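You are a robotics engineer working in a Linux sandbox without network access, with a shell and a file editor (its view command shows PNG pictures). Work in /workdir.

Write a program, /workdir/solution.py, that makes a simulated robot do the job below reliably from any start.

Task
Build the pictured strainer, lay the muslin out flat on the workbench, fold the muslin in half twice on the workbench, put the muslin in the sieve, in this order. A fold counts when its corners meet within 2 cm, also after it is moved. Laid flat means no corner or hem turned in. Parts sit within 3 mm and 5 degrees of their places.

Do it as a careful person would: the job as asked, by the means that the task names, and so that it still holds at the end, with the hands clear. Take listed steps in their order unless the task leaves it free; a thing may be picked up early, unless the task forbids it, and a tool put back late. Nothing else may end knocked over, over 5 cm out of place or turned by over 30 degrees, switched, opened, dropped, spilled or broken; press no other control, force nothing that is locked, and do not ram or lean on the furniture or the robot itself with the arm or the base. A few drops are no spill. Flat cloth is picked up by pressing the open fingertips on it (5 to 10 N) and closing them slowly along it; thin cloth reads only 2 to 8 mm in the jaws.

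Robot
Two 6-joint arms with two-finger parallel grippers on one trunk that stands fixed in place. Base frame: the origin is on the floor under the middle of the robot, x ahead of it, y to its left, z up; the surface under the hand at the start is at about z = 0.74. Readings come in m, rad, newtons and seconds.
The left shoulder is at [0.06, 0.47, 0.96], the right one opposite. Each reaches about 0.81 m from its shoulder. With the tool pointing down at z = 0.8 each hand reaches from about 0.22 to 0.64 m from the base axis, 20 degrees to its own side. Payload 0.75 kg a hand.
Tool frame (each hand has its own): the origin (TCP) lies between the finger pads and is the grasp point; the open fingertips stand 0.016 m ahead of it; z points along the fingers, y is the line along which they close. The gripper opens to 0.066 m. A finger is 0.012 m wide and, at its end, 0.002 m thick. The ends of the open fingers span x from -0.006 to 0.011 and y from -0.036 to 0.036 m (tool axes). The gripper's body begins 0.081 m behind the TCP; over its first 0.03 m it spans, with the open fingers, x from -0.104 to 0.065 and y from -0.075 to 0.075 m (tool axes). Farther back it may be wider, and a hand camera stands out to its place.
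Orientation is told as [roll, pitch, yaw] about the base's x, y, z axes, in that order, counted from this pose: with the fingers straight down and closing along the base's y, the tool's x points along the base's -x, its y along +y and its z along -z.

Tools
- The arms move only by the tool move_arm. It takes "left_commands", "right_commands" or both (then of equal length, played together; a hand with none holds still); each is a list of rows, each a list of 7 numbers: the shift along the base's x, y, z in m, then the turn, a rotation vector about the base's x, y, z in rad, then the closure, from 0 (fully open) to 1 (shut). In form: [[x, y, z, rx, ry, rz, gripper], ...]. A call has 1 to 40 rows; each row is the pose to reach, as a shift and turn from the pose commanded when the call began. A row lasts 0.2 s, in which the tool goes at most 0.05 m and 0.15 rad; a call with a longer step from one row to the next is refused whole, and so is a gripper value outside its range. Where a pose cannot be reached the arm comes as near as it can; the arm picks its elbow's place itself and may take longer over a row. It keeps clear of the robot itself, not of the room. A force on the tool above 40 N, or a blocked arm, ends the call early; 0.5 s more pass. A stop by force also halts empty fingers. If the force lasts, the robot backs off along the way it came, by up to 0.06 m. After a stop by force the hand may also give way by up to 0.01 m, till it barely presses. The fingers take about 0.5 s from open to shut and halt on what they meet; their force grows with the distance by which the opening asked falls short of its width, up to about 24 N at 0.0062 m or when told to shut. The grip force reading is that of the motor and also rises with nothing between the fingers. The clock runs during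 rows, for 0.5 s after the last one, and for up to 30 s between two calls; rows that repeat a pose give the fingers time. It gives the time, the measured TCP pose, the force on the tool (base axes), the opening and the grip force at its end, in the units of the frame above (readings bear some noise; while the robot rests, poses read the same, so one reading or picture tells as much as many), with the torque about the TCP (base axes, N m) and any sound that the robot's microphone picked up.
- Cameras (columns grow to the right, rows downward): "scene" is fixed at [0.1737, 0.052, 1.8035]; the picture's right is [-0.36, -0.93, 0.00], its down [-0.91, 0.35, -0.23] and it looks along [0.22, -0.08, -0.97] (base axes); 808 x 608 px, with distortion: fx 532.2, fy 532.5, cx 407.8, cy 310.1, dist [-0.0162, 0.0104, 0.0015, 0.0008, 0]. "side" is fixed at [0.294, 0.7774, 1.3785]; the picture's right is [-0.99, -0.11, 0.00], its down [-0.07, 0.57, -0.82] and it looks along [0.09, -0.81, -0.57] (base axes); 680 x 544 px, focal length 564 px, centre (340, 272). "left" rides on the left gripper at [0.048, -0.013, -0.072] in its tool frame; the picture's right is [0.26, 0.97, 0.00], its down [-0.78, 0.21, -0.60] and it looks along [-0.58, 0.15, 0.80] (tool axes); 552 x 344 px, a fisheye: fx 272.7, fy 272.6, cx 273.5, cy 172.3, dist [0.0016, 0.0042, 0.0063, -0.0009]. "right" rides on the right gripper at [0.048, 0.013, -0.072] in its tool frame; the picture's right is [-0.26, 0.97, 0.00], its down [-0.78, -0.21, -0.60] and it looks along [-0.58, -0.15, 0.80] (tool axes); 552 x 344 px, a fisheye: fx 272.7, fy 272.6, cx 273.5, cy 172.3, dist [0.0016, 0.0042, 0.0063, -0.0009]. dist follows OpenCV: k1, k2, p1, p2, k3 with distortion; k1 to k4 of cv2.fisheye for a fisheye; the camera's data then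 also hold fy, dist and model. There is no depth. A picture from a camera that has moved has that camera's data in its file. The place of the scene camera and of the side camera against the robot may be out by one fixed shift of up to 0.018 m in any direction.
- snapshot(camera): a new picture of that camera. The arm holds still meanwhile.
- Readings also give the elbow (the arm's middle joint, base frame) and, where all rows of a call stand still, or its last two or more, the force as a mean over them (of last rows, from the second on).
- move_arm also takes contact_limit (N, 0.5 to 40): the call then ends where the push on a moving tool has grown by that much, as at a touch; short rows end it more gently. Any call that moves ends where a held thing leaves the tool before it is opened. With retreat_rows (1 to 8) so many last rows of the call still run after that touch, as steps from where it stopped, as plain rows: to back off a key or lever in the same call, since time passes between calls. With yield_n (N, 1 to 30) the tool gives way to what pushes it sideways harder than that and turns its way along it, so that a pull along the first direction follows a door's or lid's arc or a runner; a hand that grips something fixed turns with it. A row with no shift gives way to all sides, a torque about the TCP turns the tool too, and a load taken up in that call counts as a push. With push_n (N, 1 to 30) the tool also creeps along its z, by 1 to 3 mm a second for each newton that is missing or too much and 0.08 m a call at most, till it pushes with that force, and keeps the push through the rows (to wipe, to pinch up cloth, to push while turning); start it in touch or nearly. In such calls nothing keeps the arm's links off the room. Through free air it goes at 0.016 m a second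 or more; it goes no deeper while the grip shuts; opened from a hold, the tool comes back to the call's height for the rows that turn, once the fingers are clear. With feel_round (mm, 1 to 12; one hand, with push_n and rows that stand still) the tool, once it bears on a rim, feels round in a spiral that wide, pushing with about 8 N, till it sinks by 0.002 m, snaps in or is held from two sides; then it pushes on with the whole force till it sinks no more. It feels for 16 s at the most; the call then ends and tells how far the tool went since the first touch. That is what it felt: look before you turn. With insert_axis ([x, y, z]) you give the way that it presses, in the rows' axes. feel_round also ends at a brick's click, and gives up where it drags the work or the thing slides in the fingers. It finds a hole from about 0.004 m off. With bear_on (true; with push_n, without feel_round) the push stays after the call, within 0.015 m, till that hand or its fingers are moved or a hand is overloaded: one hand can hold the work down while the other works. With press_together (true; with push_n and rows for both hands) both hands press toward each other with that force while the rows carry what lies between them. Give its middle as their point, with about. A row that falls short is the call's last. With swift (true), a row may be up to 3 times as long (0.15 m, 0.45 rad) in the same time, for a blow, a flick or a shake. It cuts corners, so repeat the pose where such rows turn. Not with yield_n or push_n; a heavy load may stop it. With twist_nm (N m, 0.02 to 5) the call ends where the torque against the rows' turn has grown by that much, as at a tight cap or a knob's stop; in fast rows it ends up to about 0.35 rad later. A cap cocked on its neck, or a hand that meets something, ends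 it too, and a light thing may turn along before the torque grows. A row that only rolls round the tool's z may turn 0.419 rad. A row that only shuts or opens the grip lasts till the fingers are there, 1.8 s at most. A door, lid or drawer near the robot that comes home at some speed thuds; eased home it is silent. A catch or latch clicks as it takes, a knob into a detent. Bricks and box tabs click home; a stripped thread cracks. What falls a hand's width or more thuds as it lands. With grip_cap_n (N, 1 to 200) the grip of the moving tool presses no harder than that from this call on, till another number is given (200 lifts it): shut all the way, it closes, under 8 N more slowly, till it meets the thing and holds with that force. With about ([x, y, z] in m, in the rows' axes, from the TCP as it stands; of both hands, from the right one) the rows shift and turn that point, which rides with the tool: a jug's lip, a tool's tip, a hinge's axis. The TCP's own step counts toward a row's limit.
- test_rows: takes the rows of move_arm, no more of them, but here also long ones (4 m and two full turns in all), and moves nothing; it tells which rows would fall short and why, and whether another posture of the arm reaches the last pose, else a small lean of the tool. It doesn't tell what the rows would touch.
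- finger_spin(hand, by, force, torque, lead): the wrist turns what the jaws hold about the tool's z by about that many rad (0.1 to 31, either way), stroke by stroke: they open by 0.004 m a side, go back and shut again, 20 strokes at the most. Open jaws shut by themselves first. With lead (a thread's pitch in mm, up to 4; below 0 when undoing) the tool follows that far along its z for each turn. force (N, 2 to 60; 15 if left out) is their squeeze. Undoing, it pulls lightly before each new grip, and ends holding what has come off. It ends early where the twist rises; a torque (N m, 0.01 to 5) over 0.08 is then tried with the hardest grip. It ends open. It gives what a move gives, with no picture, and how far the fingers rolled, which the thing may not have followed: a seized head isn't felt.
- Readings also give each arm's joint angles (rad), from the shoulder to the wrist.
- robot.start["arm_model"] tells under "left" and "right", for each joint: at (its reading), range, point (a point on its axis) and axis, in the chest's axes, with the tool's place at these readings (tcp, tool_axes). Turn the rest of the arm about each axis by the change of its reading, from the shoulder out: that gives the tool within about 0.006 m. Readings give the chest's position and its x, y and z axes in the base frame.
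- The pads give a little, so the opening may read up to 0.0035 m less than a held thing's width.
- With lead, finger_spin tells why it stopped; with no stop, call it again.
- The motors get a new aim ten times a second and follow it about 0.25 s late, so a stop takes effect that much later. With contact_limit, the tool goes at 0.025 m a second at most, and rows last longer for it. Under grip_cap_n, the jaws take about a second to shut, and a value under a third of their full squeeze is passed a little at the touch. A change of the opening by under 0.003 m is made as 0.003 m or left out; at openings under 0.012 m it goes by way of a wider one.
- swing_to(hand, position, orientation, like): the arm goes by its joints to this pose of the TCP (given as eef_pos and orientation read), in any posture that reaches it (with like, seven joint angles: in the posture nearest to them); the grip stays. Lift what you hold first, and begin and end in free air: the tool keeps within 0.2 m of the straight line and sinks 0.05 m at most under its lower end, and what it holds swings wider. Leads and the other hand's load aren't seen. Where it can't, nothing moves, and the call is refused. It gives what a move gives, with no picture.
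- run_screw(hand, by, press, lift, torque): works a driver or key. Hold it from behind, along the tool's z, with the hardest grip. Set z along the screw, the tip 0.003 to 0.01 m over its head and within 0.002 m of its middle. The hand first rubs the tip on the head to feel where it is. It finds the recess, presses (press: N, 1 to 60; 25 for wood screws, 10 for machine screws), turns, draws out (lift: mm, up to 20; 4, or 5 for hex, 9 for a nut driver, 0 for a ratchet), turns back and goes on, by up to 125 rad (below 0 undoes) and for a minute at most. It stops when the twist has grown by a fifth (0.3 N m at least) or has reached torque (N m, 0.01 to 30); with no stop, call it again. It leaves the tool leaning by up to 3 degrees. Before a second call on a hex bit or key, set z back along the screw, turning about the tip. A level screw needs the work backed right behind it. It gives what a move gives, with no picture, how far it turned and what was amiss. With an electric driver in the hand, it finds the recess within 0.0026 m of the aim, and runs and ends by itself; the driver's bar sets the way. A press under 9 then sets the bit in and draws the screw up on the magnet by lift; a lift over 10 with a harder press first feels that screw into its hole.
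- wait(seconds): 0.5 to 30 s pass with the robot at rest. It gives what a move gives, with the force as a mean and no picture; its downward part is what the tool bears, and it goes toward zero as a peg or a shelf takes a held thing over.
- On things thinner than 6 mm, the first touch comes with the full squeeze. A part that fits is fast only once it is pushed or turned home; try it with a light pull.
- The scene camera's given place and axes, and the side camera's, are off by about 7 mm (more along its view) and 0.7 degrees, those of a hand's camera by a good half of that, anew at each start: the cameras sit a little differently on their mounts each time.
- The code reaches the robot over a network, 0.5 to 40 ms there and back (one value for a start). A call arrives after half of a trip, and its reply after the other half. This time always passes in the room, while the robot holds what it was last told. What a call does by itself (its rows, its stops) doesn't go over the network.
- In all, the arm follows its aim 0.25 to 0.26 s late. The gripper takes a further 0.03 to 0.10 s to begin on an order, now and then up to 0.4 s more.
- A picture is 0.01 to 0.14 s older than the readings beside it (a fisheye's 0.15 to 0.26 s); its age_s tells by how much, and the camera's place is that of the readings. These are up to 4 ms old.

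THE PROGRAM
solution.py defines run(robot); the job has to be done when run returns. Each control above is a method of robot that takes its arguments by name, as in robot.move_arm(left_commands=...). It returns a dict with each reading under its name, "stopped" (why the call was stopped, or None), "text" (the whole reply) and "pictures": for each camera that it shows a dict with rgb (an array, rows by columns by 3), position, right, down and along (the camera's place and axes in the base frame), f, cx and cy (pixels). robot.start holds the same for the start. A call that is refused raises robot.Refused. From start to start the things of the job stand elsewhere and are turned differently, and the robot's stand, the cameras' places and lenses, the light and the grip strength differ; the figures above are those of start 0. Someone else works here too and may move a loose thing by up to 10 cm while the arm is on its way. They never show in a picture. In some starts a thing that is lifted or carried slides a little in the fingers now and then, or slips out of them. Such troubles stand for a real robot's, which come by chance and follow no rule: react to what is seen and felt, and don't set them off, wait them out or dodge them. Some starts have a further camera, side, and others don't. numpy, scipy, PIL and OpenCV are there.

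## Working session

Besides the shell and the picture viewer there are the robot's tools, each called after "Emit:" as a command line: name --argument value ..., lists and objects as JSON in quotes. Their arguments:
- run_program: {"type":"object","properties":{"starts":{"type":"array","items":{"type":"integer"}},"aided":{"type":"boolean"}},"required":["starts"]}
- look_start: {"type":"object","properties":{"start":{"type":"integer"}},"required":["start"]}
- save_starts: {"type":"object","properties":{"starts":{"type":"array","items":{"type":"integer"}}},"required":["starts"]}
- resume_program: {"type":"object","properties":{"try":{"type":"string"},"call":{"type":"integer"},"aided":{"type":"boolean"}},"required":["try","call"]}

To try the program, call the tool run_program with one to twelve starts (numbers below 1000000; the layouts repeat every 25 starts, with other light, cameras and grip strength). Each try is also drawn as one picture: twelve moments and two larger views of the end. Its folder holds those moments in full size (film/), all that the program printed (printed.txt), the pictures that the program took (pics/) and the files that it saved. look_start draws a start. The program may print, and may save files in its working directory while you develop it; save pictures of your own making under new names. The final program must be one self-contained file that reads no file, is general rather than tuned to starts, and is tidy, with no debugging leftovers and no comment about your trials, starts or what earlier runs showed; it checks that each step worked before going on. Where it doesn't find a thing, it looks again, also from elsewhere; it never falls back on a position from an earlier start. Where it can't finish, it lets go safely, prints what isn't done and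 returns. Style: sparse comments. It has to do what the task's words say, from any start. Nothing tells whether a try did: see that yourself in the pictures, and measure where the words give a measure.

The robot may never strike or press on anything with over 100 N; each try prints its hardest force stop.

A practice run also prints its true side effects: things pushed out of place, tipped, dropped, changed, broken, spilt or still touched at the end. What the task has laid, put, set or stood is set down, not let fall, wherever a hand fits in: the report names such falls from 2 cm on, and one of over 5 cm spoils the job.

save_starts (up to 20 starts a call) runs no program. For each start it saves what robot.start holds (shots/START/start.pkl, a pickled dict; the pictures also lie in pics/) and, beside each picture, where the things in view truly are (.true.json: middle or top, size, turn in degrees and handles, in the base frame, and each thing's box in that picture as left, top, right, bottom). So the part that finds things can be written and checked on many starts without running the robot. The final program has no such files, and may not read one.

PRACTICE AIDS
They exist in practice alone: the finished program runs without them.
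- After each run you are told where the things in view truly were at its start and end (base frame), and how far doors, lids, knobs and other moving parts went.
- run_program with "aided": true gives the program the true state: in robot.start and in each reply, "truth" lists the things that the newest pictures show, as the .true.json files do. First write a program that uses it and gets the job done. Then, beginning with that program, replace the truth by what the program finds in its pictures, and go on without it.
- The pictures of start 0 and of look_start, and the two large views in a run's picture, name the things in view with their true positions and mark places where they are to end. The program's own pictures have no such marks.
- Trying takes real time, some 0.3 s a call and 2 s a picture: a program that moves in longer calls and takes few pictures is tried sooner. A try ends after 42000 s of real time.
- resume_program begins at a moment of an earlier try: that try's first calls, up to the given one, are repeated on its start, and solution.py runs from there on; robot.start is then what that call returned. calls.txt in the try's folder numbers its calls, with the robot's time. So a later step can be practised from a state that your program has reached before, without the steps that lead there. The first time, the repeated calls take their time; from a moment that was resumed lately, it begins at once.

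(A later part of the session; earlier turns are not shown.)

```bash
cd /workdir && cat src/fold.py
```

```text
class Slip(Exception):
    pass


class Pinch:
    """Where the fingertips press, counted from the hem inward; how much lower the outer one stands; the force; the inner one's share of the closing."""

    def __init__(self, outer, inner, lower, force=7.0, share=0.0):
        self.inner, self.gap, self.rock, self.force, self.share = inner, inner - outer, -lower / (inner - outer), force, share


AT_HEM = [Pinch(-0.006, 0.024, 0.0006), Pinch(-0.007, 0.028, 0.0013), Pinch(-0.009, 0.038, 0.002)]
TOP_LAYER = [Pinch(0.01, depth, 0.0, 7.0, 0.5) for depth in (0.038, 0.044, 0.054)]
BOTH_LAYERS = [Pinch(-0.004, depth, 0.0025, 9.0, 1.0) for depth in (0.021, 0.026)]
WIPE = Pinch(-0.002, 0.046, -0.0038, 4.0)


class Grip:
    """How a hand pinched the cloth: where, its lean, and its closing line's skew to the normal of the held edge."""

    def __init__(self, arm, T, p, e, normal):
        (yaw, tilt), bearing = yaw_and_tilt(T), arm.bearing(p)
        self.p, self.e, self.normal = p, e, normal
        self.skew = wrap(heading(e) - heading(normal))
        self.yaw, self.lean = bearing + wrap(yaw - bearing) - self.skew, tilt @ toward(yaw)

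    def face(self, normal):
        self.yaw, self.normal = self.yaw + wrap(heading(normal) - heading(self.normal)), normal

    def attitude(self, way=None):
        """Yaw and tilt that leave the cloth untwisted while it hangs, or while it runs from the fingers along a way."""
        if way is None:
            return self.yaw, self.lean * toward(self.yaw) + np.clip(self.skew, -1.2, 1.2) * turned(self.normal, np.pi / 2)
        skew = self.skew * np.sign(way @ self.normal)
        self.e = turned(way, np.clip(skew, -0.5, 0.5))
        return self.yaw + skew, self.lean * toward(self.yaw + skew)


class Bench:
    """The free part of the bench: finds the muslin on it, and pinches, leads, drags and smooths it."""
    NEAR, FAR, EDGE, END = -0.232, 0.17, -0.12, -0.55

    def __init__(self, job):
        self.job, self.rig = job, job.rig
        self.left, self.right = job.rig.arms
        self.bench = job.board @ inv(BOARD_FROM_STAND)
        self.ahead, self.leftward = self.bench[:2, 0], self.bench[:2, 1]
        self.plan = Plan(self.bench[:2, 3] + [-0.34, -0.66], self.bench[:2, 3] + [0.28, -0.02], 0.001)
        u, w = self.local(self.plan.grid()).transpose(2, 0, 1)
        self.zone = (u > self.NEAR) & (u < self.FAR) & (w < self.EDGE) & (w > self.END)
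        self.hands = Hands(self.rig, self.obstacles())
        self.home, self.grips = self.choose_home(), {}

    def world(self, uw):
        return apply(self.bench, at(uw, 0.0))[..., :2]

    def local(self, xy):
        return apply(inv(self.bench), at(xy, 0.0))[..., :2]

    def strainer(self):
        tall = SEAT - BOARD + SIEVE_TALL
        points = [square(SIEVE, z, STEP, n=16).points for z in (tall, tall - 0.024, tall - 0.048, 0.02)]
        points += [[[a * 0.1, b * 0.1, z] for a, b in CORNERS for z in np.arange(0.03, 0.11, 0.015)]]
        return apply(self.job.stand, np.vstack(points))

    def obstacles(self):
        around = [np.linspace([self.NEAR, self.END, 0.045], [self.FAR, self.END, 0.045], 30), np.linspace([-0.18, -0.06, 0.012], [-0.18, 0.18, 0.012], 16)]
        around += [np.linspace([self.FAR + 0.02 + 0.3 * z, self.END, z], [self.FAR + 0.02 + 0.3 * z, 0.1, z], 40) for z in (0.05, 0.12, 0.19, 0.26)]
        return np.vstack([self.strainer(), apply(self.bench, np.vstack(around))])

    def choose_home(self):
        """Where the muslin's near left corner is to lie, so that both hands get to their places and the scene camera sees all of it."""
        u, w = np.meshgrid(np.arange(self.NEAR + 0.016, -0.16, 0.004), np.arange(self.END + SIDE + 0.04, self.EDGE - 0.02, 0.004))
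        A = self.world(np.stack([u, w], -1).reshape(-1, 2))
        needs = (self.left, 0, 0.68), (self.left, SIDE * self.ahead, 0.775), (self.right, SIDE * self.ahead, 0.69)
        spare = np.min([reach - norm(A + d - arm.shoulder[:2]) for arm, d, reach in needs], 0)
        eye, top = self.rig.scene_pose[:3, 3], self.strainer()
        shadow = self.local(eye + (top - eye) * (BENCH - eye[2]) / (top - eye)[:, 2:])[:, 1].min()
        return A[np.argmax(np.minimum(spare, 0) - 0.1 * norm(A - self.world([-0.19, -0.18])) - np.maximum(0.25 - A[:, 0], 0)
                           - 0.3 * np.clip(w.ravel() + 0.015 - shadow, 0, 0.03))]

    def follow_strainer(self):
        sieve, seen = find_sieve(self.rig.look(None, 'strainer'), SEAT)
        print('strainer', round(seen, 2), mm(self.local(sieve[:2, 3])), round(np.degrees(flat(sieve)[2] - flat(self.bench)[2])))
        if seen > 0.4:
            self.job.stand = level(flat(sieve), BOARD)
            self.hands.obstacles = self.obstacles()

    def make_room(self):
        """Pushes the strainer a little back on its board, by the socket of its near right leg, if the left hand has to lean past it."""
        arm, stand = self.right, self.job.stand
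        way = unit(stand[:3, 0] + stand[:3, 1])
        length = min((0.048 - self.local(stand[:2, 3])[0]) / (way[:2] @ self.ahead), 0.1)
        if length > 0.015 and norm(self.home + 0.15 * self.ahead - self.left.shoulder[:2]) > 0.685:
            socket = apply(stand, [-SOCKET, -SOCKET, 0.02]) - 0.0135 * way
            path = [arm.hold(socket + d * way + z * UP, lean=lean) for d, z, lean in ((-0.06, 0.22, 0.3), (-0.04, 0.12, 0.97), (-0.02, 0.03, 0.97), (-0.012, 0, 0.97))]
            self.rig.go(arm, *path, grip=1 - 0.02 / GAPE)
            self.rig.go(arm, arm.hold(socket + length * way, lean=0.97), step=0.006, gain=0)
            self.rig.go(arm, *path[::-1], self.job.rest(arm))
            self.follow_strainer()
            self.home = self.choose_home()

    def silhouette(self, view, height):
        clear = creamy(view) * (1 - cover(view, self.strainer()))
        mask = largest((self.plan.draw(view, BENCH + height, clear) > 0.5) & self.zone)
        bare = self.plan.draw(view, BENCH + height, green(view))
        return Patch(self.plan, mask, np.maximum(bare, ~self.zone)) if mask is not None and mask.sum() > 2000 else None

    def see(self, tag='', height=0.003):
        """The muslin from the scene camera, or from the right hand's if something hides a part of it."""
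        patch = self.silhouette(self.rig.look(None, tag), height)
        if patch is None or np.sum(~patch.free) > 30:
            middle = self.home + SIDE / 2 * (self.ahead - self.leftward)
            self.rig.go(self.right, peer(self.right, at(middle - 0.1 * toward(self.right.bearing(middle)), BENCH + 0.47), at(middle, BENCH)), step=0.048, grip=0.0)
            patch = self.silhouette(self.rig.look(self.right, 'overview'), height) or patch
        if patch is None:
            raise Failure('the muslin is not on the free part of the bench')
        return patch

    def close_up(self, arm, xy, tag='above'):
        view, plan = self.rig.look(arm, tag), Plan(xy - 0.06, xy + 0.06, 0.0005)
        cloth, bare = (plan.draw(view, BENCH + 0.002, layer * (1 - fingers(view))) for layer in (creamy(view), green(view)))
        mask = largest(cloth > 0.5)
        return Patch(plan, mask, bare) if mask is not None and mask.sum() > 400 else None

    def wish(self, arm, xy, height, yaw=None, lean=0.25, **options):
        """Fingertips over a place, leaning a little away from the other hand."""
        yaw = arm.bearing(xy) if yaw is None else yaw
        return Wish(at(xy, BENCH + height), yaw, lean * np.cos(yaw - self.facing(arm, xy)) * toward(yaw), **options)

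    def facing(self, arm, xy):
        return heading(toward(arm.bearing(xy)) - 0.5 * arm.side * self.leftward)

    def visit(self, poses, height=0.07, **options):
        """Takes empty hands to poses, over the top of whatever is in the way."""
        routes = {}
        for arm, T in poses.items():
            a, b = arm.tip, tip_of(T)
            path = self.local(a + np.linspace(0, 1, 20)[:, None] * (b - a))
            z = BENCH + (0.22 if np.any((path[:, 1] > -0.15) & (path[:, 0] > -0.2)) else height) * (norm((b - a)[:2]) > 0.06)
            routes[arm] = [at(a, max(a[2], z)), at(b, max(b[2], z))], T
        return self.hands.travel(routes, 0.048, **options)

    def withdraw(self, *arms):
        spots = {self.left: self.world([-0.25, 0.11]), self.right: self.world([-0.15, -0.58])}
        poses = self.hands.stances({arm: self.wish(arm, spots[arm], 0.25) for arm in arms or self.rig.arms})
        self.visit(poses, 0.1, grip=0.2)
        for arm, T in poses.items():
            if not arm.synced:
                self.rig.swing(arm, T)

    def aim(self, T, corner, depth):
        """T shifted to where the inner finger is to press near a corner, and the closing line into the cloth."""
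        e = T[:2, 1] * np.sign(T[:2, 1] @ corner.inward + 1e-9)
        return shifted(T, at(corner.p + depth * unit(corner.inward + e) - tip_of(T)[:2], 0.0)), at(e, 0.0)

    def grasps(self, corners, how):
        def work(T, corner):
            T, e = self.aim(T, corner, depth)
            return [shifted(rocked(T, e, how.rock), -d * e) for d in (how.gap / 2, how.share * how.gap)]

        wishes, depth = {}, how.inner
        for arm, c in corners.items():
            turn = np.clip(c.slant, -0.7, 0.7)
            p, facing = c.p + 0.7 * depth * turned(c.inward, turn / 2), self.facing(arm, c.p)
            yaw = facing + wrap(heading(c.inward) + turn - np.pi / 2 - facing, np.pi)
            wishes[arm] = self.wish(arm, p, 0, yaw, 0.0, level=True, turns=(-1.05 - turn, 1.05 - turn), flip=True, work=lambda T, c=c: work(T, c))
        return {arm: self.aim(T, corners[arm], depth) for arm, T in self.hands.stances(wishes, True).items()}

    def can_pinch(self, corners, how=AT_HEM[0]):
        try:
            return bool(self.grasps(corners, how))
        except Failure:
            return False

    def stroke(self, grasps, how, gaps, lift):
        """Presses the fingertips down while they shut or open through these gaps, one of them staying where it is."""
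        gaps = np.r_[[gaps[0]] * 2, gaps, [gaps[-1]] * 3]
        poses = {arm: [shifted(rocked(T, e, how.rock), (g / 2 + how.share * (how.gap - g)) * (how.rock * UP - e)) for g in gaps] for arm, (T, e) in grasps.items()}
        self.rig.move({arm: [shifted(way[0], z * UP) for z in (0.02, 0.005)] for arm, way in poses.items()}, 0.02, grip=1 - gaps[0] / GAPE)
        push = np.r_[0, 0.5, np.ones(len(gaps) - 3), 0.3][:, None] * -how.force * UP
        self.rig.play(poses, {arm: 1 - gaps / GAPE for arm in poses}, {arm: push for arm in poses}, dogged=True)
        self.rig.move({arm: [shifted(way[-1], lift * UP)] for arm, way in poses.items()}, 0.014, dogged=True, gain=0)

    def pinch(self, corners, how, box):
        """Finds each corner again from close by and pinches it; gives the corners as found."""
        grasps, found = self.grasps(corners, how), {}
        self.visit({arm: shifted(T, 0.03 * UP - 0.02 * at(T[:2, 2], 0.0) - 0.7 * how.inner * e) for arm, (T, e) in grasps.items()}, grip=0.2)
        for arm, corner in corners.items():
            near = self.close_up(arm, corner.p + 0.02 * corner.inward)
            found[arm] = near.confirm(corner) if near else corner
            T, e = grasps[arm] = self.aim(grasps[arm][0], found[arm], how.inner)
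            offset = near.align(box, 0.012)[0] - box[0] if near and box is not None else 0
            self.grips[arm] = Grip(arm, T, tip_of(T)[:2] - offset, e[:2], turned(corner.inward, corner.slant))
        self.stroke(grasps, how, np.linspace(how.gap, 0, 7), 0.016)
        dev_pinch(self, grasps, how)
        return found

    def holds(self, arm):
        return arm.grip == 1 and arm.width > 0.00115

    def take(self, corners, ways, box=None):
        for how in ways:
            if self.can_pinch(corners, how):
                corners = {arm: c for arm, c in self.pinch(corners, how, box).items() if not self.holds(arm)}
                if not corners:
                    return
                self.release(*corners)
        raise Slip

    def release(self, *arms):
        """Opens the hands away from the cloth, so that its tips fall outward."""
        track = [(0.004, 0), (0.008, 0), (0.008, 0), (0.012, 0.01), (0.015, 0.04)]
        outward = {arm: at(unit(arm.pose[:2, 1]), 0.0) * -np.sign(arm.pose[:2, 1] @ self.grips[arm].e) for arm in arms}
        self.rig.play({arm: [shifted(arm.pose, d * outward[arm] + z * UP) for d, z in track] for arm in arms},
                      {arm: [1 - 0.024 / GAPE] * len(track) for arm in arms}, gain=0, dogged=True)

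    def smooth(self, corners):
        """Pins the cloth near each corner with one finger and wipes the corner outward with the other."""
        grasps = self.grasps(corners, WIPE)
        self.visit({arm: shifted(T, 0.04 * UP) for arm, (T, e) in grasps.items()}, grip=0.6)
        self.stroke(grasps, WIPE, np.linspace(0.012, WIPE.gap, 9), 0.04)

    def slide(self, places, gap=0.055):
        """Presses the right hand's fingertips on the cloth and slides it over the bench through some places."""
        arm, start = self.right, places[0]
        steps = np.vstack([np.linspace(a, b, int(norm(b - a) / 0.013) + 2) for a, b in zip(places, places[1:])])

        def way(T, steps):
            return [shifted(T, at(p - start, 0.0)) for p in steps]

        T = self.hands.stances({arm: self.wish(arm, start, 0.001, heading(self.ahead) + 0.3, 0.0, level=True, turns=(-0.6, 1.2), work=lambda T: way(T, places))})[arm]
        self.visit({arm: shifted(T, 0.04 * UP)}, grip=1 - gap / GAPE)
        self.rig.go(arm, shifted(T, 0.002 * UP), step=0.015)
        push = at(150 * np.diff(steps, axis=0, prepend=[start], append=[places[-1]]), -5.0)
        self.rig.play({arm: way(T, [start, *steps, places[-1], places[-1]])}, forces={arm: [-2 * UP, *push, -UP]}, dogged=True)
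        self.rig.go(arm, shifted(way(T, places)[-1], 0.04 * UP), step=0.015, dogged=True, gain=0)
        self.withdraw(arm)
        print('  slide', len(places), mm(self.local(places[-1]) - self.local(start)))

    def lead(self, tracks, way=None, step=0.035, **options):
        """Leads hands that hold cloth through places over the bench; at the end the cloth hangs, or runs along a way."""
        ends = self.hands.stances({arm: Wish(track[-1] + BENCH * UP, *self.grips[arm].attitude(way)) for arm, track in tracks.items()})
        self.hands.travel({arm: ([p + BENCH * UP for p in track[:-1]], ends[arm]) for arm, track in tracks.items()}, step, **options)
        if not all(map(self.holds, tracks)):
            raise Slip

    def draw(self, starts, along, track, way=None, step=0.03):
        """Leads hands from their starts through steps along a direction and up."""
        self.lead({arm: [p + at(d * along, h) for d, h in track] for arm, p in starts.items()}, way, step)

    def hoist(self, places):
        """Lifts the held cloth to hang from some places, and lets it come to rest."""
        self.lead({arm: [at(arm.tip, max(arm.tip[2] - BENCH, 0.03)), at(0.6 * arm.tip + 0.4 * p, 0.7 * p[2]), p] for arm, p in places.items()}, rest=4)
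< truncated lines 257-286 >
....home + 0.02 * self.ahead - 0.012 * self.leftward, SIDE - 0.018
        ends = {self.left: at(first, 0.0), self.right: at(first - span * self.leftward, 0.0)}
        far = max([length] + [d for d in length + np.arange(0, 0.07, 0.005) if norm(first + d * self.ahead - self.left.shoulder[:2]) < 0.8
                              and self.local(first)[0] + d < self.FAR - 0.03])
        self.hoist({arm: p + at(far * self.ahead, length + 0.025) for arm, p in ends.items()})
        self.draw(ends, self.ahead, [(far - 0.01, length), (0.025, 0.024), (0, 0.012)], self.ahead)

    def drape(self, places):
        """Draws the lower half of the cloth up over the bench's edge; from these places it would hang down to home."""
        out = self.NEAR - 0.024 - self.local(self.home)[0]
        self.hoist({arm: p + at(out * self.ahead, 0.025) for arm, p in places.items()})
        track = [(out, -0.06), (0.05, -0.075), (0.11, -0.09), (SIDE / 2 + 0.012, -0.095), (SIDE / 2 + 0.004, 0.01 - SIDE / 2)]
        self.draw(places, self.ahead, track, None, 0.025)

    def drape_places(self, box, k):
        along, normal = unit(box[k] - box[0]), unit(box[-k] - box[0])
        return {arm: at(self.home - (grip.p - box[0]) @ along * self.leftward, (box[-k] - grip.p) @ normal) for arm, grip in self.grips.items()}

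    def spread(self, turn):
        """Lays a heap out by two corners. Whichever corner hung lowest lies furthest away afterwards, and is next to the one at home."""
        hand, ways = ((1, AT_HEM), (-1, TOP_LAYER), (1, TOP_LAYER), (-1, TOP_LAYER), (0, TOP_LAYER))[turn % 5]
        print('  spread', turn)
        for attempt in range(3):
            corners = self.see('heap', 0.01).corners()
            first = max(corners, key=lambda c: c.p @ (0.5 * self.leftward - 0.85 * self.ahead) + 0.012 * c.turn)
            seconds = sorted(corners, key=lambda c: c.p @ (self.leftward if hand > 0 else -self.ahead) - 0.004 * c.turn)
            if not hand:
                self.take({self.right: seconds[0]}, ways)
                return self.rig.go(self.right, shifted(self.right.pose, 0.06 * UP))
            for second in seconds[:3 if attempt and norm(first.p - self.home) < 0.035 else 1]:
                if self.can_pinch(self.pair(first, second, hand), ways[0]):
                    self.take_edge(self.pair(first, second, hand), None, ways)
                    return self.lay(SIDE - 0.008 - 0.75 * ways[0].inner)
            self.slide([first.p + 0.022 * first.inward, self.home + 0.012 * (self.ahead - self.leftward)], 0.013)

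    def iron(self, box):
        """Lets the near half of the cloth hang over the bench's edge and draws it up again, to home; that undoes its tucks and pleats."""
        start, shift = box.mean(0) + 0.03 * self.ahead, self.home - box[0]
        shift += (max(self.NEAR + 0.012 - self.local(box + shift)[:, 0].min(), 0) + 0.008) * self.ahead
        brink = self.world([self.NEAR + 0.04, self.local(start + shift)[1]])
        self.slide([start, brink, brink, start + shift])

    def edge_from_home(self, patch, box, hand):
        """The corners at the ends of the near or of the left side, if the hands can pinch them."""
        tips = patch.tips(box)
        corners = self.pair(tips[0], tips[hand], hand)
        return corners if self.local(np.array([tips[0].p, tips[hand].p]))[:, 0].min() > self.NEAR + 0.004 and self.can_pinch(corners) else None

    def flatten(self, spreads=0):
        """Works on the muslin until it lies flat; gives its near corners and its box."""
        irons = smooths = relays = 0
        for attempt in range(DEV['tries']):
            patch = self.see('state')
            box = patch.square(self.leftward - self.ahead)
            flaws, wide = patch.flaws(box), patch.area > 0.6 * SIDE ** 2
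            dev_state(self, patch, box, flaws)
            near = wide and self.edge_from_home(patch, box, 1)
            curls = [{self.right if k else self.left: Corner(box[k], c.inward)} for k, c in enumerate(patch.tips(box)) if flaws[k] > 0.008]
            try:
                if wide and (flaws[:2].max() > 0.008 + 0.012 * irons or not near) and irons < 2:
                    irons += 1
                    self.iron(box)
                elif wide and curls and flaws.max() < 0.03 and not smooths:
                    smooths += 1
                    for curl in filter(lambda curl: self.can_pinch(curl, WIPE), curls):
                        self.smooth(curl)
                        self.withdraw(*curl)
                        print('  smooth', *[a.name[0] for a in curl])
                elif near and flaws.max() < min(0.014 + 0.002 * relays, 0.02) and patch.area > 0.9 * SIDE ** 2:
                    return near, box
                else:
                    irons = smooths = 0
                    edge = wide and relays % 5 < 4 and ((relays + DEV['on']) % 2 and near or self.edge_from_home(patch, box, -1) or near)
                    relays, spreads = relays + wide, spreads + (not edge)
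                    if edge:
                        print('  relay', 'A' if edge is near else 'B')
                        self.take_edge(edge)
                        self.lay(min(norm(self.left.tip - self.right.tip) + 0.03, SIDE - 0.026))
                    else:
                        self.spread(spreads - 1)
                    self.put_down()
            except Slip:
                print('  SLIP')
                self.put_down()
        raise Failure('the muslin does not lie flat')

    def land(self, box, spots, along, height, track=((0.04, 0.036), (0.012, 0.01), (0, 0))):
        """Sets the held edge down on the lower layer; spots are its places on that layer's box, which the hands' cameras follow."""
        shifts = {arm: np.zeros(2) for arm in spots}
        for d, h in track:
            self.draw({arm: at(p + shifts[arm], height) for arm, p in spots.items()}, along, [(d, h)], along, 0.01 + 0.4 * d)
            for arm, p in spots.items():
                near = self.close_up(arm, p + shifts[arm], 'land')
                if near:
                    shifts[arm] = near.align(box + shifts[arm], 0.015)[0] - box[0]
            print('  land', *[mm(s @ self.bench[:2, :2]) for s in shifts.values()])

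    def first_fold(self, corners, box):
        """Lifts the near edge, lays the lower half of the cloth down and the upper half back on it."""
        self.take_edge(corners, box)
        places, width, length = self.drape_places(box, 1), norm(box[1] - box[0]), norm(box[3] - box[0])
        for _ in range(3):
            self.drape(places)
            hem = self.home + np.array([[0, 0], [width, 0], [width, 0.1], [0, 0.1]]) @ [-self.leftward, self.ahead]
            patch = self.silhouette(self.rig.look(None, 'half'), 0.003)
            hem = patch.align(hem, 0.04, 0.04, (3, 0, 1)) if patch else hem
            flaws = patch.flaws(hem + [[0], [0], [0.1], [0.1]] * unit(hem[3] - hem[0]), 0.07)[:2] if patch else np.zeros(2)
            dev_half(self, hem, flaws)
            if flaws.max() < 0.014:
                break
        axes = unit(hem[[1, 3]] - hem[0])
        spots = {arm: hem[0] + [(self.home - p[:2]) @ self.leftward, length - p[2] - 0.004] @ axes for arm, p in places.items()}
        self.land(hem, spots, axes[1], 0.012)
        dev_held(self)
        self.release(self.left, self.right)
        dev_tips(self, 'raw1')
        ends = {arm: Corner(arm.tip[:2] + 0.015 * self.grips[arm].e - spots[arm] + hem[k], unit(axes[1] + arm.side * axes[0])) for k, arm in enumerate(self.rig.arms)}
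        ends = {arm: c for arm, c in ends.items() if self.can_pinch({arm: c}, WIPE)}
        if ends and self.can_pinch(ends, WIPE) and DEV['wipe']:
            self.smooth(ends)
            print('  smooth', *[a.name[0] for a in ends])
        return hem

    def inspect(self, corners):
        grasps = self.grasps(corners, AT_HEM[0])
        for height, back in ((0.04, 0.0), (0.08, 0.0)):
            self.visit({arm: shifted(T, height * UP - 0.8 * height * at(T[:2, 2], 0.0) - back * at(T[:2, 0], 0.0) - 0.012 * e) for arm, (T, e) in grasps.items()}, grip=0.0)
            for arm in corners:
                self.rig.look(arm, 'inspect')

    def second_fold(self, patch):
        """Lays the right end of the strip over on its left end."""
        arm, box = self.right, patch.quad(self.leftward - self.ahead)
        along, across, length = unit(box[1] - box[0]), unit(box[3] - box[0]), norm(box[1] - box[0])
        normal = turned(unit(box[2] - box[1]), np.pi / 2)
        self.take_stack(arm, patch.tip(box[1] + DEV['aside'] * unit(box[2] - box[1]), normal), box)
        p = self.grips[arm].p
        inset = (box[1] - p) @ along
        spot = (inset - 0.004) * along + cross(along, p - box[1]) * across
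        p, box = arm.tip[:2] + 0.018 * along, box + 0.014 * along
        self.draw({arm: at(p, 0.0)}, -along, DEV['track'], along, 0.015)
        dev_hang(self)
        seen = self.silhouette(self.rig.look(None, 'half'), 0.003)
        stub = box[[0, 0, 3, 3]] + [[0], [0.1], [0.1], [0]] * along
        stub = seen.align(stub, 0.025, 0.04, (2, 3, 0)) if seen else stub
        print('  stub', mm(self.local(stub[0]) - self.local(box[0])))
        self.land(stub, {arm: stub[0] + spot}, along, 0.02, ((0.04, 0.01), (0.012, 0.004), (0, 0)))
        self.release(arm)

    def take_stack(self, arm, corner, box=None):
        """Pinches all layers at an edge: lifts it a little, and tries again if any cloth stays on the bench."""
        for attempt in range(5):
            self.take({arm: corner}, BOTH_LAYERS, box)
            p, e, start = arm.tip[:2], corner.inward, arm.pose
            self.rig.go(arm, shifted(start, at(0.018 * e, 0.02)), step=0.012)
            view, hem = self.rig.look(arm, 'lifted'), turned(e, np.pi / 2)
            probes = p + np.mgrid[0:0.01:6j, 0:0.012:7j].T @ [e, hem * np.sign(hem @ start[:2, 0])]
            left = sample(creamy(view), view.project(at(probes, BENCH + 0.002))).mean()
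            print('  lifted', arm.name[0], round(norm(yaw_and_tilt(start)[1]), 2), 'left', round(left, 2), mm(true_corners(self)[:, 2] - BENCH))
            if left < 0.3:
                return
            self.rig.go(arm, shifted(start, at(0.012 * e, -0.002)), step=0.012)
            self.release(arm)
            corner = self.close_up(arm, p).tip(p, e)
        raise Slip

    def jut(self, patch):
        """Slides the packet until its loose corners jut over the bench's edge; gives its box."""
        box = patch.quad(self.leftward - self.ahead)
        goal = self.world([self.NEAR - DEV['jut'], self.local(self.home)[1]])
        for _ in range(4):
            shift = goal - box[0]
            if abs(shift @ self.ahead) < 0.005 and abs(shift @ self.leftward) < 0.02:
                return box
            grasp = box[0] + 0.048 * unit(box[3] - box[0]) + 0.06 * unit(box[1] - box[0])
            self.slide([grasp, grasp + shift], 0.05)
            patch, box = self.silhouette(self.rig.look(None, 'jut'), 0.006), box + shift
            for reach in (0.025, 0.01):
                box = patch.align(box, reach, 0.1, (1, 2, 3))
            dev_tips(self, 'jutted')
            print('  seen', mm(self.local(box[0]) - self.local(self.home)), mm(self.local(box[:2])[:, 0] - self.NEAR))
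        raise Slip

    def scoop_stance(self, p):
        """The left hand's pose with its fingers slanting along the bench's edge, so that the lower one can dip beside it."""
        arm, best = self.left, []
        finger = np.array([[x * (0.006 + 0.12 * back), 0.3 * back, TIP - back] for x in (-1, 1) for back in np.arange(0, 0.045, 0.004)]
                          + [[x * 0.018, 0.026, TIP - 0.05] for x in (-1, 1)])
        for yaw, slant, roll in np.mgrid[-0.4:0.41:0.1, 0.5:0.91:0.1, 0:0.51:0.05].reshape(3, -1).T:
            R = rotz(heading(self.ahead) + yaw) @ spin(1, roll) @ rot([-slant, 0, 0]) @ DOWN
            T = frame(R, at(p, BENCH - 0.003) - TIP * R[:, 2])
            dipped = apply(shifted(T, -0.017 * UP), finger)
            room = min(np.maximum(self.NEAR - 0.002 - self.local(dipped)[:, 0], dipped[:, 2] - BENCH).min(),
                       *(clearance(shifted(T, d), self.hands.obstacles) + 0.003 for d in (0, at(0.035 * self.leftward, 0.0) - 0.03 * R[:, 1])))
            best.append((1.5 * roll - 0.5 * yaw - 2 * slant + 200 * max(0.006 - room, 0) + 9 * (not arm.reaches(shifted(T, -0.012 * UP - 0.025 * R[:, 1]))), T, room, (yaw, slant, roll)))
        best = min(best, key=lambda option: option[0])
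        print('  stance', np.round(best[3], 1), mm(best[2]), round(best[0], 1))
        return best[1]

    def scoop(self, box):
        """Takes all four corners by their faces, with one finger passing under them."""
        arm, gap = self.left, 0.06
        along = unit(box[3] - box[0])
        hem = box[0] + along * (self.NEAR - 0.02 - self.local(box[0])[0]) / (along @ self.ahead)
        T = self.scoop_stance(hem - DEV['bite'] * self.leftward)

        def pose(out, up, opening=gap):
            return shifted(T, at(out * self.leftward, up) - opening / 2 * T[:3, 1])

        self.visit({arm: pose(0.035, 0.03)}, grip=1 - gap / GAPE)
        self.rig.look(arm, 'low')
        self.rig.go(arm, pose(0.035, -0.017), pose(0.008, -0.017), step=0.012)
        self.rig.look(arm, 'low')
        side(self.rig, 'low')
        track = [(0.003, -0.012, gap), (0, -0.005, gap)] + [(0, 0, g) for g in np.r_[np.linspace(gap, 0, 8), 0, 0]]
        self.rig.play({arm: [pose(*row) for row in track]}, {arm: [1 - row[2] / GAPE for row in track]}, gain=0, dogged=True)
        self.rig.look(arm, 'pinched')
        inward = unit(box[2] - box[0])
        self.grips[arm] = Grip(arm, T, tip_of(T)[:2], -unit(T[:2, 1]), inward)
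        self.rig.go(arm, shifted(T, at(0.025 * inward, 0.05)), step=0.015)
        self.rig.look(arm, 'lifted')
        print('  scoop', round(arm.width * 1000, 1))
        dev_tips(self, 'raised')

    def carry(self):
        """Lifts the packet by its loose corners and lays it in the sieve."""
        arm, length, mesh = self.left, SIDE / np.sqrt(2) - 0.024, SEAT + MESH - BENCH
        way = unit(self.ahead - self.leftward)
        way = max(unit(np.array(CORNERS) @ self.job.stand[:2, :2].T), key=lambda d: d @ way)
        self.draw({arm: at(arm.tip, 0.0)}, way, [(0.04, 0.12), (0.05, length), (0.03, mesh + length + 0.06)], None, 0.025)
        dev_tips(self, 'up')
        self.grips[arm].face(way)
        end = {arm: at(self.job.stand[:2, 3] - (length / 2 - 0.018) * way - 0.006 * turned(way, np.pi / 2), mesh)}
        self.draw(end, way, [(length + 0.02, length + 0.06), (length + 0.02, length + 0.02)])
        side(self.rig, 'hang')
        self.draw(end, way, [(length + 0.015, length), (length - 0.015, length - 0.012), (0.35 * length, 0.5 * length), (0, 0.012)], way, 0.02)
        self.rig.look(arm, 'laid')
        dev_tips(self, 'down')
        self.release(arm)
```

```bash
cd /workdir && sed -n 255,290p src/fold.py && cat src/arm.py
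```

```text
        """Lifts the held cloth to hang from some places, and lets it come to rest."""
        self.lead({arm: [at(arm.tip, max(arm.tip[2] - BENCH, 0.03)), at(0.6 * arm.tip + 0.4 * p, 0.7 * p[2]), p] for arm, p in places.items()}, rest=4)
        dev_hang(self)

    def put_down(self):
        """Draws whatever still hangs from a hand out over the bench toward home, and lets go."""
        arms, diagonal = [arm for arm in self.rig.arms if self.holds(arm)], unit(self.ahead - self.leftward)
        if any(arm.tip[2] > BENCH + 0.045 for arm in arms):
            arm, other = arms[-1], self.rig.other(arms[-1])
            self.rig.jaws({other: 0.04})
            self.withdraw(other)
            track = [arm.tip + 0.05 * UP] + [at(self.home + d * diagonal, BENCH + h) for d, h in ((0.24, 0.37), (0.24, 0.3), (0.04, 0.04))]
            self.hands.travel({arm: (track, self.hands.stances({arm: self.wish(arm, self.home + 0.022 * diagonal, 0.015)})[arm])}, 0.035)
            arms = [arm]
        if arms:
            self.release(*arms)
        self.withdraw()


class Folder(Bench):
    def pair(self, first, second, hand):
        """Corners for the left and the right hand; hand is 1 if the cloth lies to the left of the edge between them."""
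        return {self.left: first.slanted(hand * np.pi / 4), self.right: second.slanted(-hand * np.pi / 4)}

    def take_edge(self, corners, box=None, ways=AT_HEM):
        self.take(corners, ways, box)
        for grip in self.grips.values():
            grip.face(np.sign(corners[self.left].slant) * self.ahead)

    def lay(self, span):
        """Hangs the cloth from both hands and draws it out over the bench toward the robot."""
        first, length = self.home + 0.02 * self.ahead - 0.012 * self.leftward, SIDE - 0.018
        ends = {self.left: at(first, 0.0), self.right: at(first - span * self.leftward, 0.0)}
        far = max([length] + [d for d in length + np.arange(0, 0.07, 0.005) if norm(first + d * self.ahead - self.left.shoulder[:2]) < 0.8
                              and self.local(first)[0] + d < self.FAR - 0.03])
        self.hoist({arm: p + at(far * self.ahead, length + 0.025) for arm, p in ends.items()})


HAND = 0.2
UPPER, FORE, KINK = np.hypot(0.06, 0.3), 0.3, np.arctan2(0.06, 0.3)
LOW = np.array([-2.9, -1.7, 0.45, -2.9, -1.7, -2.9])
HIGH = np.array([2.9, 1.19, 2.95, 2.9, 2.1, 2.9])
STICTION = np.array([3.0, 18.0, 7.0, 1.0, 4.0, 3.5]) * 1e-3
STIFFNESS = np.array([60.0, 150.0, 330.0, 30.0, 60.0, 30.0])
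PAD = np.array([0.0025, 0.0, 0.0])


def spin(axis, a):
    c, s = np.cos(a), np.sin(a)
    return np.array([[c, 0, s], [0, 1, 0], [-s, 0, c]] if axis == 1 else [[c, -s, 0], [s, c, 0], [0, 0, 1]])


def between(A, B, t):
    return frame(rot(t * rotvec(B[:3, :3] @ A[:3, :3].T)) @ A[:3, :3], A[:3, 3] + t * (B[:3, 3] - A[:3, 3]))


def apart(A, B):
    return norm(B[:3, 3] - A[:3, 3]), norm(rotvec(B[:3, :3] @ A[:3, :3].T))


def shifted(T, d):
    return frame(T[:3, :3], T[:3, 3] + d)


class Arm:
    """One arm's kinematics and state. Poses are those of the pads' middle, with the joints' errors taken out."""

    def __init__(self, name, start):
        self.name, self.side = name, 1 if name == 'left' else -1
        self.shoulder = np.array(start['arm_model'][name]['point'][1]) + start['chest position']
        self.errors = np.zeros(6)
        self.read(start)
        self.aim, self.synced = self.told, False
        self.bias, self.stiction, self.drag = np.array([0, 0.005, 0.002, 0, 0.001, 0]), STICTION.copy(), np.zeros(6)
        self.grip = float(np.clip(1 - self.width / GAPE, 0, 1))
        self.mount = self.nominal = inv(self.pose) @ View(start['pictures'][name]).pose

    def read(self, reply):
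        n, s = self.name, -self.side
        self.told = told = frame(Rotation.from_euler('xyz', reply[n + '_orientation']).as_matrix() @ DOWN, reply[n + '_eef_pos'])
        joints = np.array(reply[n + '_joint angles'])[[0, 1, 3, 4, 5, 6]] * [s, 1, 1, s, 1, s]
        self.q = self.ik(shifted(told, told[:3, :3] @ PAD), joints)
        if np.abs(self.q - joints).max() > 0.02:
            self.q = joints
        self.force = np.array(reply[n + '_force'])
        self.width = reply[n + '_width']

    def chain(self, q):
        """Shoulder, elbow and wrist points, and the tool's pose."""
        R = spin(2, q[0]) @ spin(1, q[1])
        elbow = self.shoulder + R @ [0.06, 0.0, 0.3]
        R = R @ spin(1, q[2])
        wrist = elbow + FORE * R[:, 2]
        R = R @ spin(2, q[3]) @ spin(1, q[4]) @ spin(2, q[5])
        return np.array([self.shoulder, elbow, wrist]), frame(R, wrist + R @ (PAD + [0, 0, HAND]))

    def fk(self, q):
        return self.chain(q)[1]

    def ik(self, T, near=None):
        near = np.zeros(6) if near is None else near
        w = apply(T, -PAD - [0, 0, HAND]) - self.shoulder
        bend = np.arccos(np.clip((w @ w - UPPER ** 2 - FORE ** 2) / (2 * UPPER * FORE), -1, 1))
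        lift = np.arctan2(np.hypot(w[0], w[1]), w[2]) - np.arctan2(FORE * np.sin(bend), UPPER + FORE * np.cos(bend))
        M = (spin(2, heading(w)) @ spin(1, lift + bend)).T @ T[:3, :3]
        pitch, roll = np.arccos(np.clip(M[2, 2], -1, 1)), np.arctan2(M[1, 2], M[0, 2])
        if abs(wrap(roll - near[3])) > np.pi / 2:
            pitch, roll = -pitch, roll + np.pi
        roll = near[3] + wrap(roll - near[3])
        twist = heading(((spin(2, roll) @ spin(1, pitch)).T @ M)[:, 0])
        return np.array([heading(w), lift - KINK, bend + KINK, roll, pitch, near[5] + wrap(twist - near[5])])

    def reaches(self, T, margin=0.0):
        q = self.ik(T) - self.errors
        return bool(np.all(q > LOW + margin) and np.all(q < HIGH - margin) and (q[4] > 0.3 or abs(np.sin(q[3]) * np.sin(q[4])) < 0.04))

    def awkward(self, R, p):
        """A cost for each of many poses: infinite out of range, and growing as the wrist straightens out of the arm's plane."""
        w = p - R @ (PAD + [0, 0, HAND]) - self.shoulder
        bend = np.arccos(np.clip((norm(w) ** 2 - UPPER ** 2 - FORE ** 2) / (2 * UPPER * FORE), -1, 1))
        lift = np.arctan2(norm(w[:, :2]), w[:, 2]) - np.arctan2(FORE * np.sin(bend), UPPER + FORE * np.cos(bend))
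        out = at(unit(w[:, :2]), 0.0)
        forearm = np.sin(lift + bend)[:, None] * out + np.cos(lift + bend)[:, None] * UP
        across = np.cross(UP, out)
        aside, under, along = (np.sum(R[:, :, 2] * axis, -1) for axis in (across, np.cross(across, forearm), forearm))
        pitch, roll = np.arccos(np.clip(along, -1, 1)), np.abs(np.arctan2(aside, under))
        fine = (lift - KINK - self.errors[1] < HIGH[1]) & (pitch < HIGH[4] - 0.1) & (((pitch > 0.38) & (roll < 1.45)) | (np.abs(aside) < 0.012))
        return np.where(fine, np.maximum(0.6 - pitch, 0) + 0.3 * np.maximum(roll - 0.8, 0), np.inf)

    @property
    def pose(self):
        return self.fk(self.q + self.errors)

    @property
    def p(self):
        return self.pose[:3, 3]

    @property
    def tip(self):
        return apply(self.pose, [0, 0, TIP])

    def sag(self, q):
        """How far the command must lead the joints against gravity."""
        joints, T = self.chain(q)
        out = np.hypot(*(np.vstack([joints, T[:3, 3]]) - self.shoulder)[:, :2].T)
        hand = 0.65 * out[2] + 0.35 * out[3]
        return -np.array([0, 0.032 * out[1] + 0.013 * out[2] + 0.04 * hand, 0.006 * out[2] + 0.018 * hand - 0.024 * out[1], 0, 0, 0])

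    def strain(self, q, force):
        """How far the command must lead the joints for the hand to push with a force."""
        torque = np.array([(self.fk(q + d) - self.fk(q))[:3, 3] @ force for d in np.eye(6) * 1e-6]) / 1e-6
        return torque / STIFFNESS

    def guess_aim(self, stuck):
        """After a stop or a row that fell short, the commanded pose can only be guessed from the joints."""
        C = self.fk(self.q + self.sag(self.q) + self.bias + stuck * self.stiction * self.drag)
        self.aim, self.synced = shifted(C, -C[:3, :3] @ PAD), False

    def commands(self, poses, forces=None):
        """What to command so that the hand passes through these poses; also the joints' last goals and directions."""
        q, drag, out = self.q, np.zeros(6), []
        lead = self.ik(shifted(self.aim, self.aim[:3, :3] @ PAD), q) - q - self.sag(q) - self.bias
        lead = np.clip(lead, -self.stiction, self.stiction)
        for k, T in enumerate(poses):
            goal = self.ik(T, q + self.errors) - self.errors
            ahead = goal if forces is None else self.ik(shifted(T, 0.002 * unit(forces[k] - 1e-6 * UP)), q + self.errors) - self.errors
            drag, q = np.where(np.abs(ahead - q) > 0.001, np.sign(ahead - q), drag), np.where(np.abs(goal - q) > 0.001, goal, q)
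            c = q + self.sag(q) + self.bias + np.where(drag == 0, lead, self.stiction * drag)
            C = self.fk(c if forces is None else c + self.strain(q, forces[k]))
            out.append(shifted(C, -C[:3, :3] @ PAD))
        return out, q, drag

    def learn(self, start, goal, drag, gain):
        """Updates the friction model from where the joints came to rest in free air."""
        miss = gain * np.clip(goal - self.q, -0.6 * STICTION - 0.002, 0.6 * STICTION + 0.002) * (drag != 0)
        turned = (drag * self.drag < 0) * np.where(np.abs(goal - start) < 0.06, 0.5, 0.3)
        self.stiction = np.clip(self.stiction + turned * drag * miss, 0.4 * STICTION, 1.7 * STICTION)
        self.bias = np.clip(self.bias + (1 - turned) * miss, -0.01 - STICTION, 0.01 + STICTION)

    def bearing(self, p):
        return heading(np.asarray(p)[:2] - self.shoulder[:2])

    def hold(self, tip, yaw=None, lean=0.0, most=1.3):
        """Pose with the fingertips at a point and the closing line level, leaning out no more than the reach needs."""
        yaw = self.bearing(tip) if yaw is None else yaw
        out = 1.0 if abs(wrap(yaw - self.bearing(tip))) <= np.pi / 2 else -1.0
        for a in np.arange(lean, max(most, lean) + 0.001, 0.03):
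            R = spin(2, yaw) @ spin(1, -out * a) @ DOWN
            T = frame(R, tip - TIP * R[:, 2])
            if self.reaches(T):
                break
        return T

    def body(self, q):
        """Balls that cover the arm and hand: middles and radii."""
        joints, T = self.chain(q)
        t = np.linspace(0, 1, 7)[:, None]
        hand = [[0, 0, 0], [0, 0, -0.05], [0, 0, -0.1], [0, 0, -0.15], [-0.08, 0, -0.1], [0.05, 0, -0.085],
                [0, 0.055, -0.1], [0, -0.055, -0.1]]
        balls = np.vstack([joints[0] + t * (joints[1] - joints[0]), joints[1] + t * (joints[2] - joints[1]), apply(T, hand)])
        return balls, np.array([0.06] * 7 + [0.045] * 7 + [0.02, 0.04, 0.055, 0.05, 0.04, 0.025, 0.03, 0.03])

    def hides(self, eye, points, q=None):
        """Which points the arm hides from an eye."""
        balls, radii = self.body(self.q + self.errors if q is None else q)
        ray = np.asarray(points) - eye
        t = np.clip((balls - eye) @ ray.T / np.sum(ray * ray, -1), 0, 1)
        return np.any(norm(eye + t[..., None] * ray - balls[:, None]) < radii[:, None], 0)


class Rig:
    """Moves the arms and takes pictures."""

    def __init__(self, robot):
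        self.robot = robot
        self.left, self.right = self.arms = Arm('left', robot.start), Arm('right', robot.start)
        self.scene_pose, self.halted = None, False

    def other(self, arm):
        return self.left if arm is self.right else self.right

    def take(self, reply):
        for arm in self.arms:
            arm.read(reply)
        return reply

    def play(self, plans, grips=None, forces=None, gain=0.8, **options):
        """Plays one pose a row for each arm in plans; grips and forces give its closures and pushes by row."""
        grips, forces = grips or {}, forces or {}
        aims = {arm: arm.commands(poses, forces.get(arm)) for arm, poses in plans.items()}
        starts = {arm: arm.q for arm in plans}
        reply = self.send({arm: list(zip(aims[arm][0], grips.get(arm, [arm.grip] * len(plans[arm])))) for arm in plans}, **options)
        for arm, (_, goal, drag) in aims.items():
            free = gain and arm not in forces and not self.halted
            if free and arm.synced:
                arm.learn(starts[arm], goal, drag, gain)
            arm.drag = np.where(drag == 0, arm.drag, drag)
            if free and not arm.synced and np.all(drag[:3] != 0):
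                arm.guess_aim(1.0)
        return reply

    def send(self, rows, dogged=False, swift=False):
        """Commands rows of pose and closure. It goes on after a row that falls short, and when dogged after a stop too."""
        done, count, mishaps = 0, len(next(iter(rows.values()))), 0
        while done < count:
            part, owners = {arm: [(arm.aim, arm.grip)] for arm in rows}, []
            for i in range(done, count):
                steps = [apart(part[arm][-1][0], rows[arm][i][0]) for arm in rows]
                n = int(np.ceil(max(max(d / 0.049, w / 0.147, 1e-3) for d, w in steps) / (3 if swift else 1)))
                if len(owners) + n > 40:
                    break
                for arm, way in part.items():
                    way += [(between(way[-1][0], rows[arm][i][0], j / n), rows[arm][i][1]) for j in range(1, n + 1)]
                owners += [i] * n
            commands = {arm.name + '_commands': [[*map(float, (T - arm.aim)[:3, 3]), *map(float, rotvec(T[:3, :3] @ arm.aim[:3, :3].T)),
                                                  float(grip)] for T, grip in way[1:]] for arm, way in part.items()}
            reply = self.take(self.robot.move_arm(**commands, **({'swift': True} if swift else {})))
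            short = [arm for arm in rows if arm.name + ' hand out of reach' in reply['text']]
            self.halted = bool(reply['stopped'] or short)
            row = self.halted and re.search(r'row (\d+)', reply['stopped'] or reply['text'].split('out of reach')[1])
            last = min(int(row[1]), len(owners)) if row else len(owners)
            for arm, way in part.items():
                arm.aim, arm.grip = way[last]
                if reply['stopped'] or arm in short:
                    arm.guess_aim(0.0 if reply['stopped'] else 0.5)
            done, mishaps = owners[last - 1] + 1, mishaps + self.halted
            if mishaps > 8 or (reply['stopped'] and not dogged):
                break
        return reply

    def swing(self, arm, T):
        """Goes to a pose by an absolute command, so that the commanded pose is known again."""
        aim = arm.commands([T])[0][0]
        q = arm.ik(T) * [-arm.side, 1, 1, -arm.side, 1, -arm.side]
        angles = Rotation.from_matrix(aim[:3, :3] @ DOWN).as_euler('xyz')
        self.take(self.robot.swing_to(hand=arm.name, position=aim[:3, 3].tolist(), orientation=angles.tolist(),
                                      like=np.insert(q, 2, 0.0).tolist()))
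        arm.aim, arm.synced = aim, True

    def press(self, goals, newtons, rows=3):
        """Pushes straight down with hands that bear on something at about these poses."""
        forces = -UP * np.linspace(0, newtons, rows + 1)[1:, None]
        return self.play({arm: [T] * rows for arm, T in goals.items()}, forces={arm: forces for arm in goals})

    def move(self, paths, step=0.04, grip=None, rest=0, **options):
        """Leads each arm in paths through its poses; the arms pass them together and ease into the last."""
        paths = {arm: [arm.pose, *poses] for arm, poses in paths.items()}
        count = len(next(iter(paths.values())))
        spans = [max(max(d / step, w / max(0.125, 3 * step - 0.02), 1e-6) for d, w in (apart(*p[i:i + 2]) for p in paths.values()))
                 for i in range(count - 1)]
        marks = np.r_[0, np.cumsum(spans)]
        ease = [e for e in (0.5, 0.12) if e < 0.7 * marks[-1] and e * step > 0.002]
        top = marks[-1] - (ease[0] if ease else 0)
        times = [*np.linspace(0, top, int(np.ceil(top)) + 1)[1:], *(marks[-1] - np.array([*ease[1:], 0] if ease else []))]
        times += [marks[-1]] * rest
        index = np.clip(np.searchsorted(marks, times) - 1, 0, count - 2)
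        plans = {arm: [between(p[i], p[i + 1], (t - marks[i]) / spans[i]) for i, t in zip(index, times)]
                 for arm, p in paths.items()}
        return self.play(plans, None if grip is None else {arm: [grip] * len(times) for arm in plans}, **options)

    def go(self, arm, *poses, **options):
        return self.move({arm: poses}, **options)

    def ease_down(self, arm, goal):
        """Comes down to a pose so that every joint arrives turning as it would on the further way down."""
        q = arm.ik(goal, arm.q)
        turn = arm.ik(shifted(goal, -0.012 * UP), q) - q
        turn += np.where(turn < -1e-4, -0.007, 0.007)
        return self.play({arm: [arm.fk(q - turn * t) for t in (1, 1, 1, 0.8, 0.6, 0.4, 0.25, 0.13, 0.05, 0)]}, gain=0.55)

    def settle(self, goals, within=0.001, tries=3):
        """Corrects what is left between the hands and their goals."""
        for _ in range(tries):
            off = {arm: [T] for arm, T in goals.items() if apart(arm.pose, T)[0] > within or apart(arm.pose, T)[1] > 12 * within}
            if not off:
                break
            self.move(off)

    def jaws(self, widths, rows=1, **options):
        """Opens or shuts hands to these widths, evenly over so many rows."""
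        ramps = {arm: np.linspace(arm.grip, np.clip(1 - w / GAPE, 0, 1), rows + 1)[1:] for arm, w in widths.items()}
        return self.send({arm: [(arm.aim, g) for g in ramp] for arm, ramp in ramps.items()}, **options)

    def wait(self, seconds):
        return self.take(self.robot.wait(seconds=seconds))

    def look(self, arm=None):
        """A picture from a hand's camera or the scene camera, with the camera's calibrated pose."""
        name = arm.name if arm else 'scene'
        view = View(self.robot.snapshot(camera=name)['pictures'][name])
        if arm:
            view.pose = arm.pose @ arm.mount
        elif self.scene_pose is not None:
            view.pose = self.scene_pose
        return view
```

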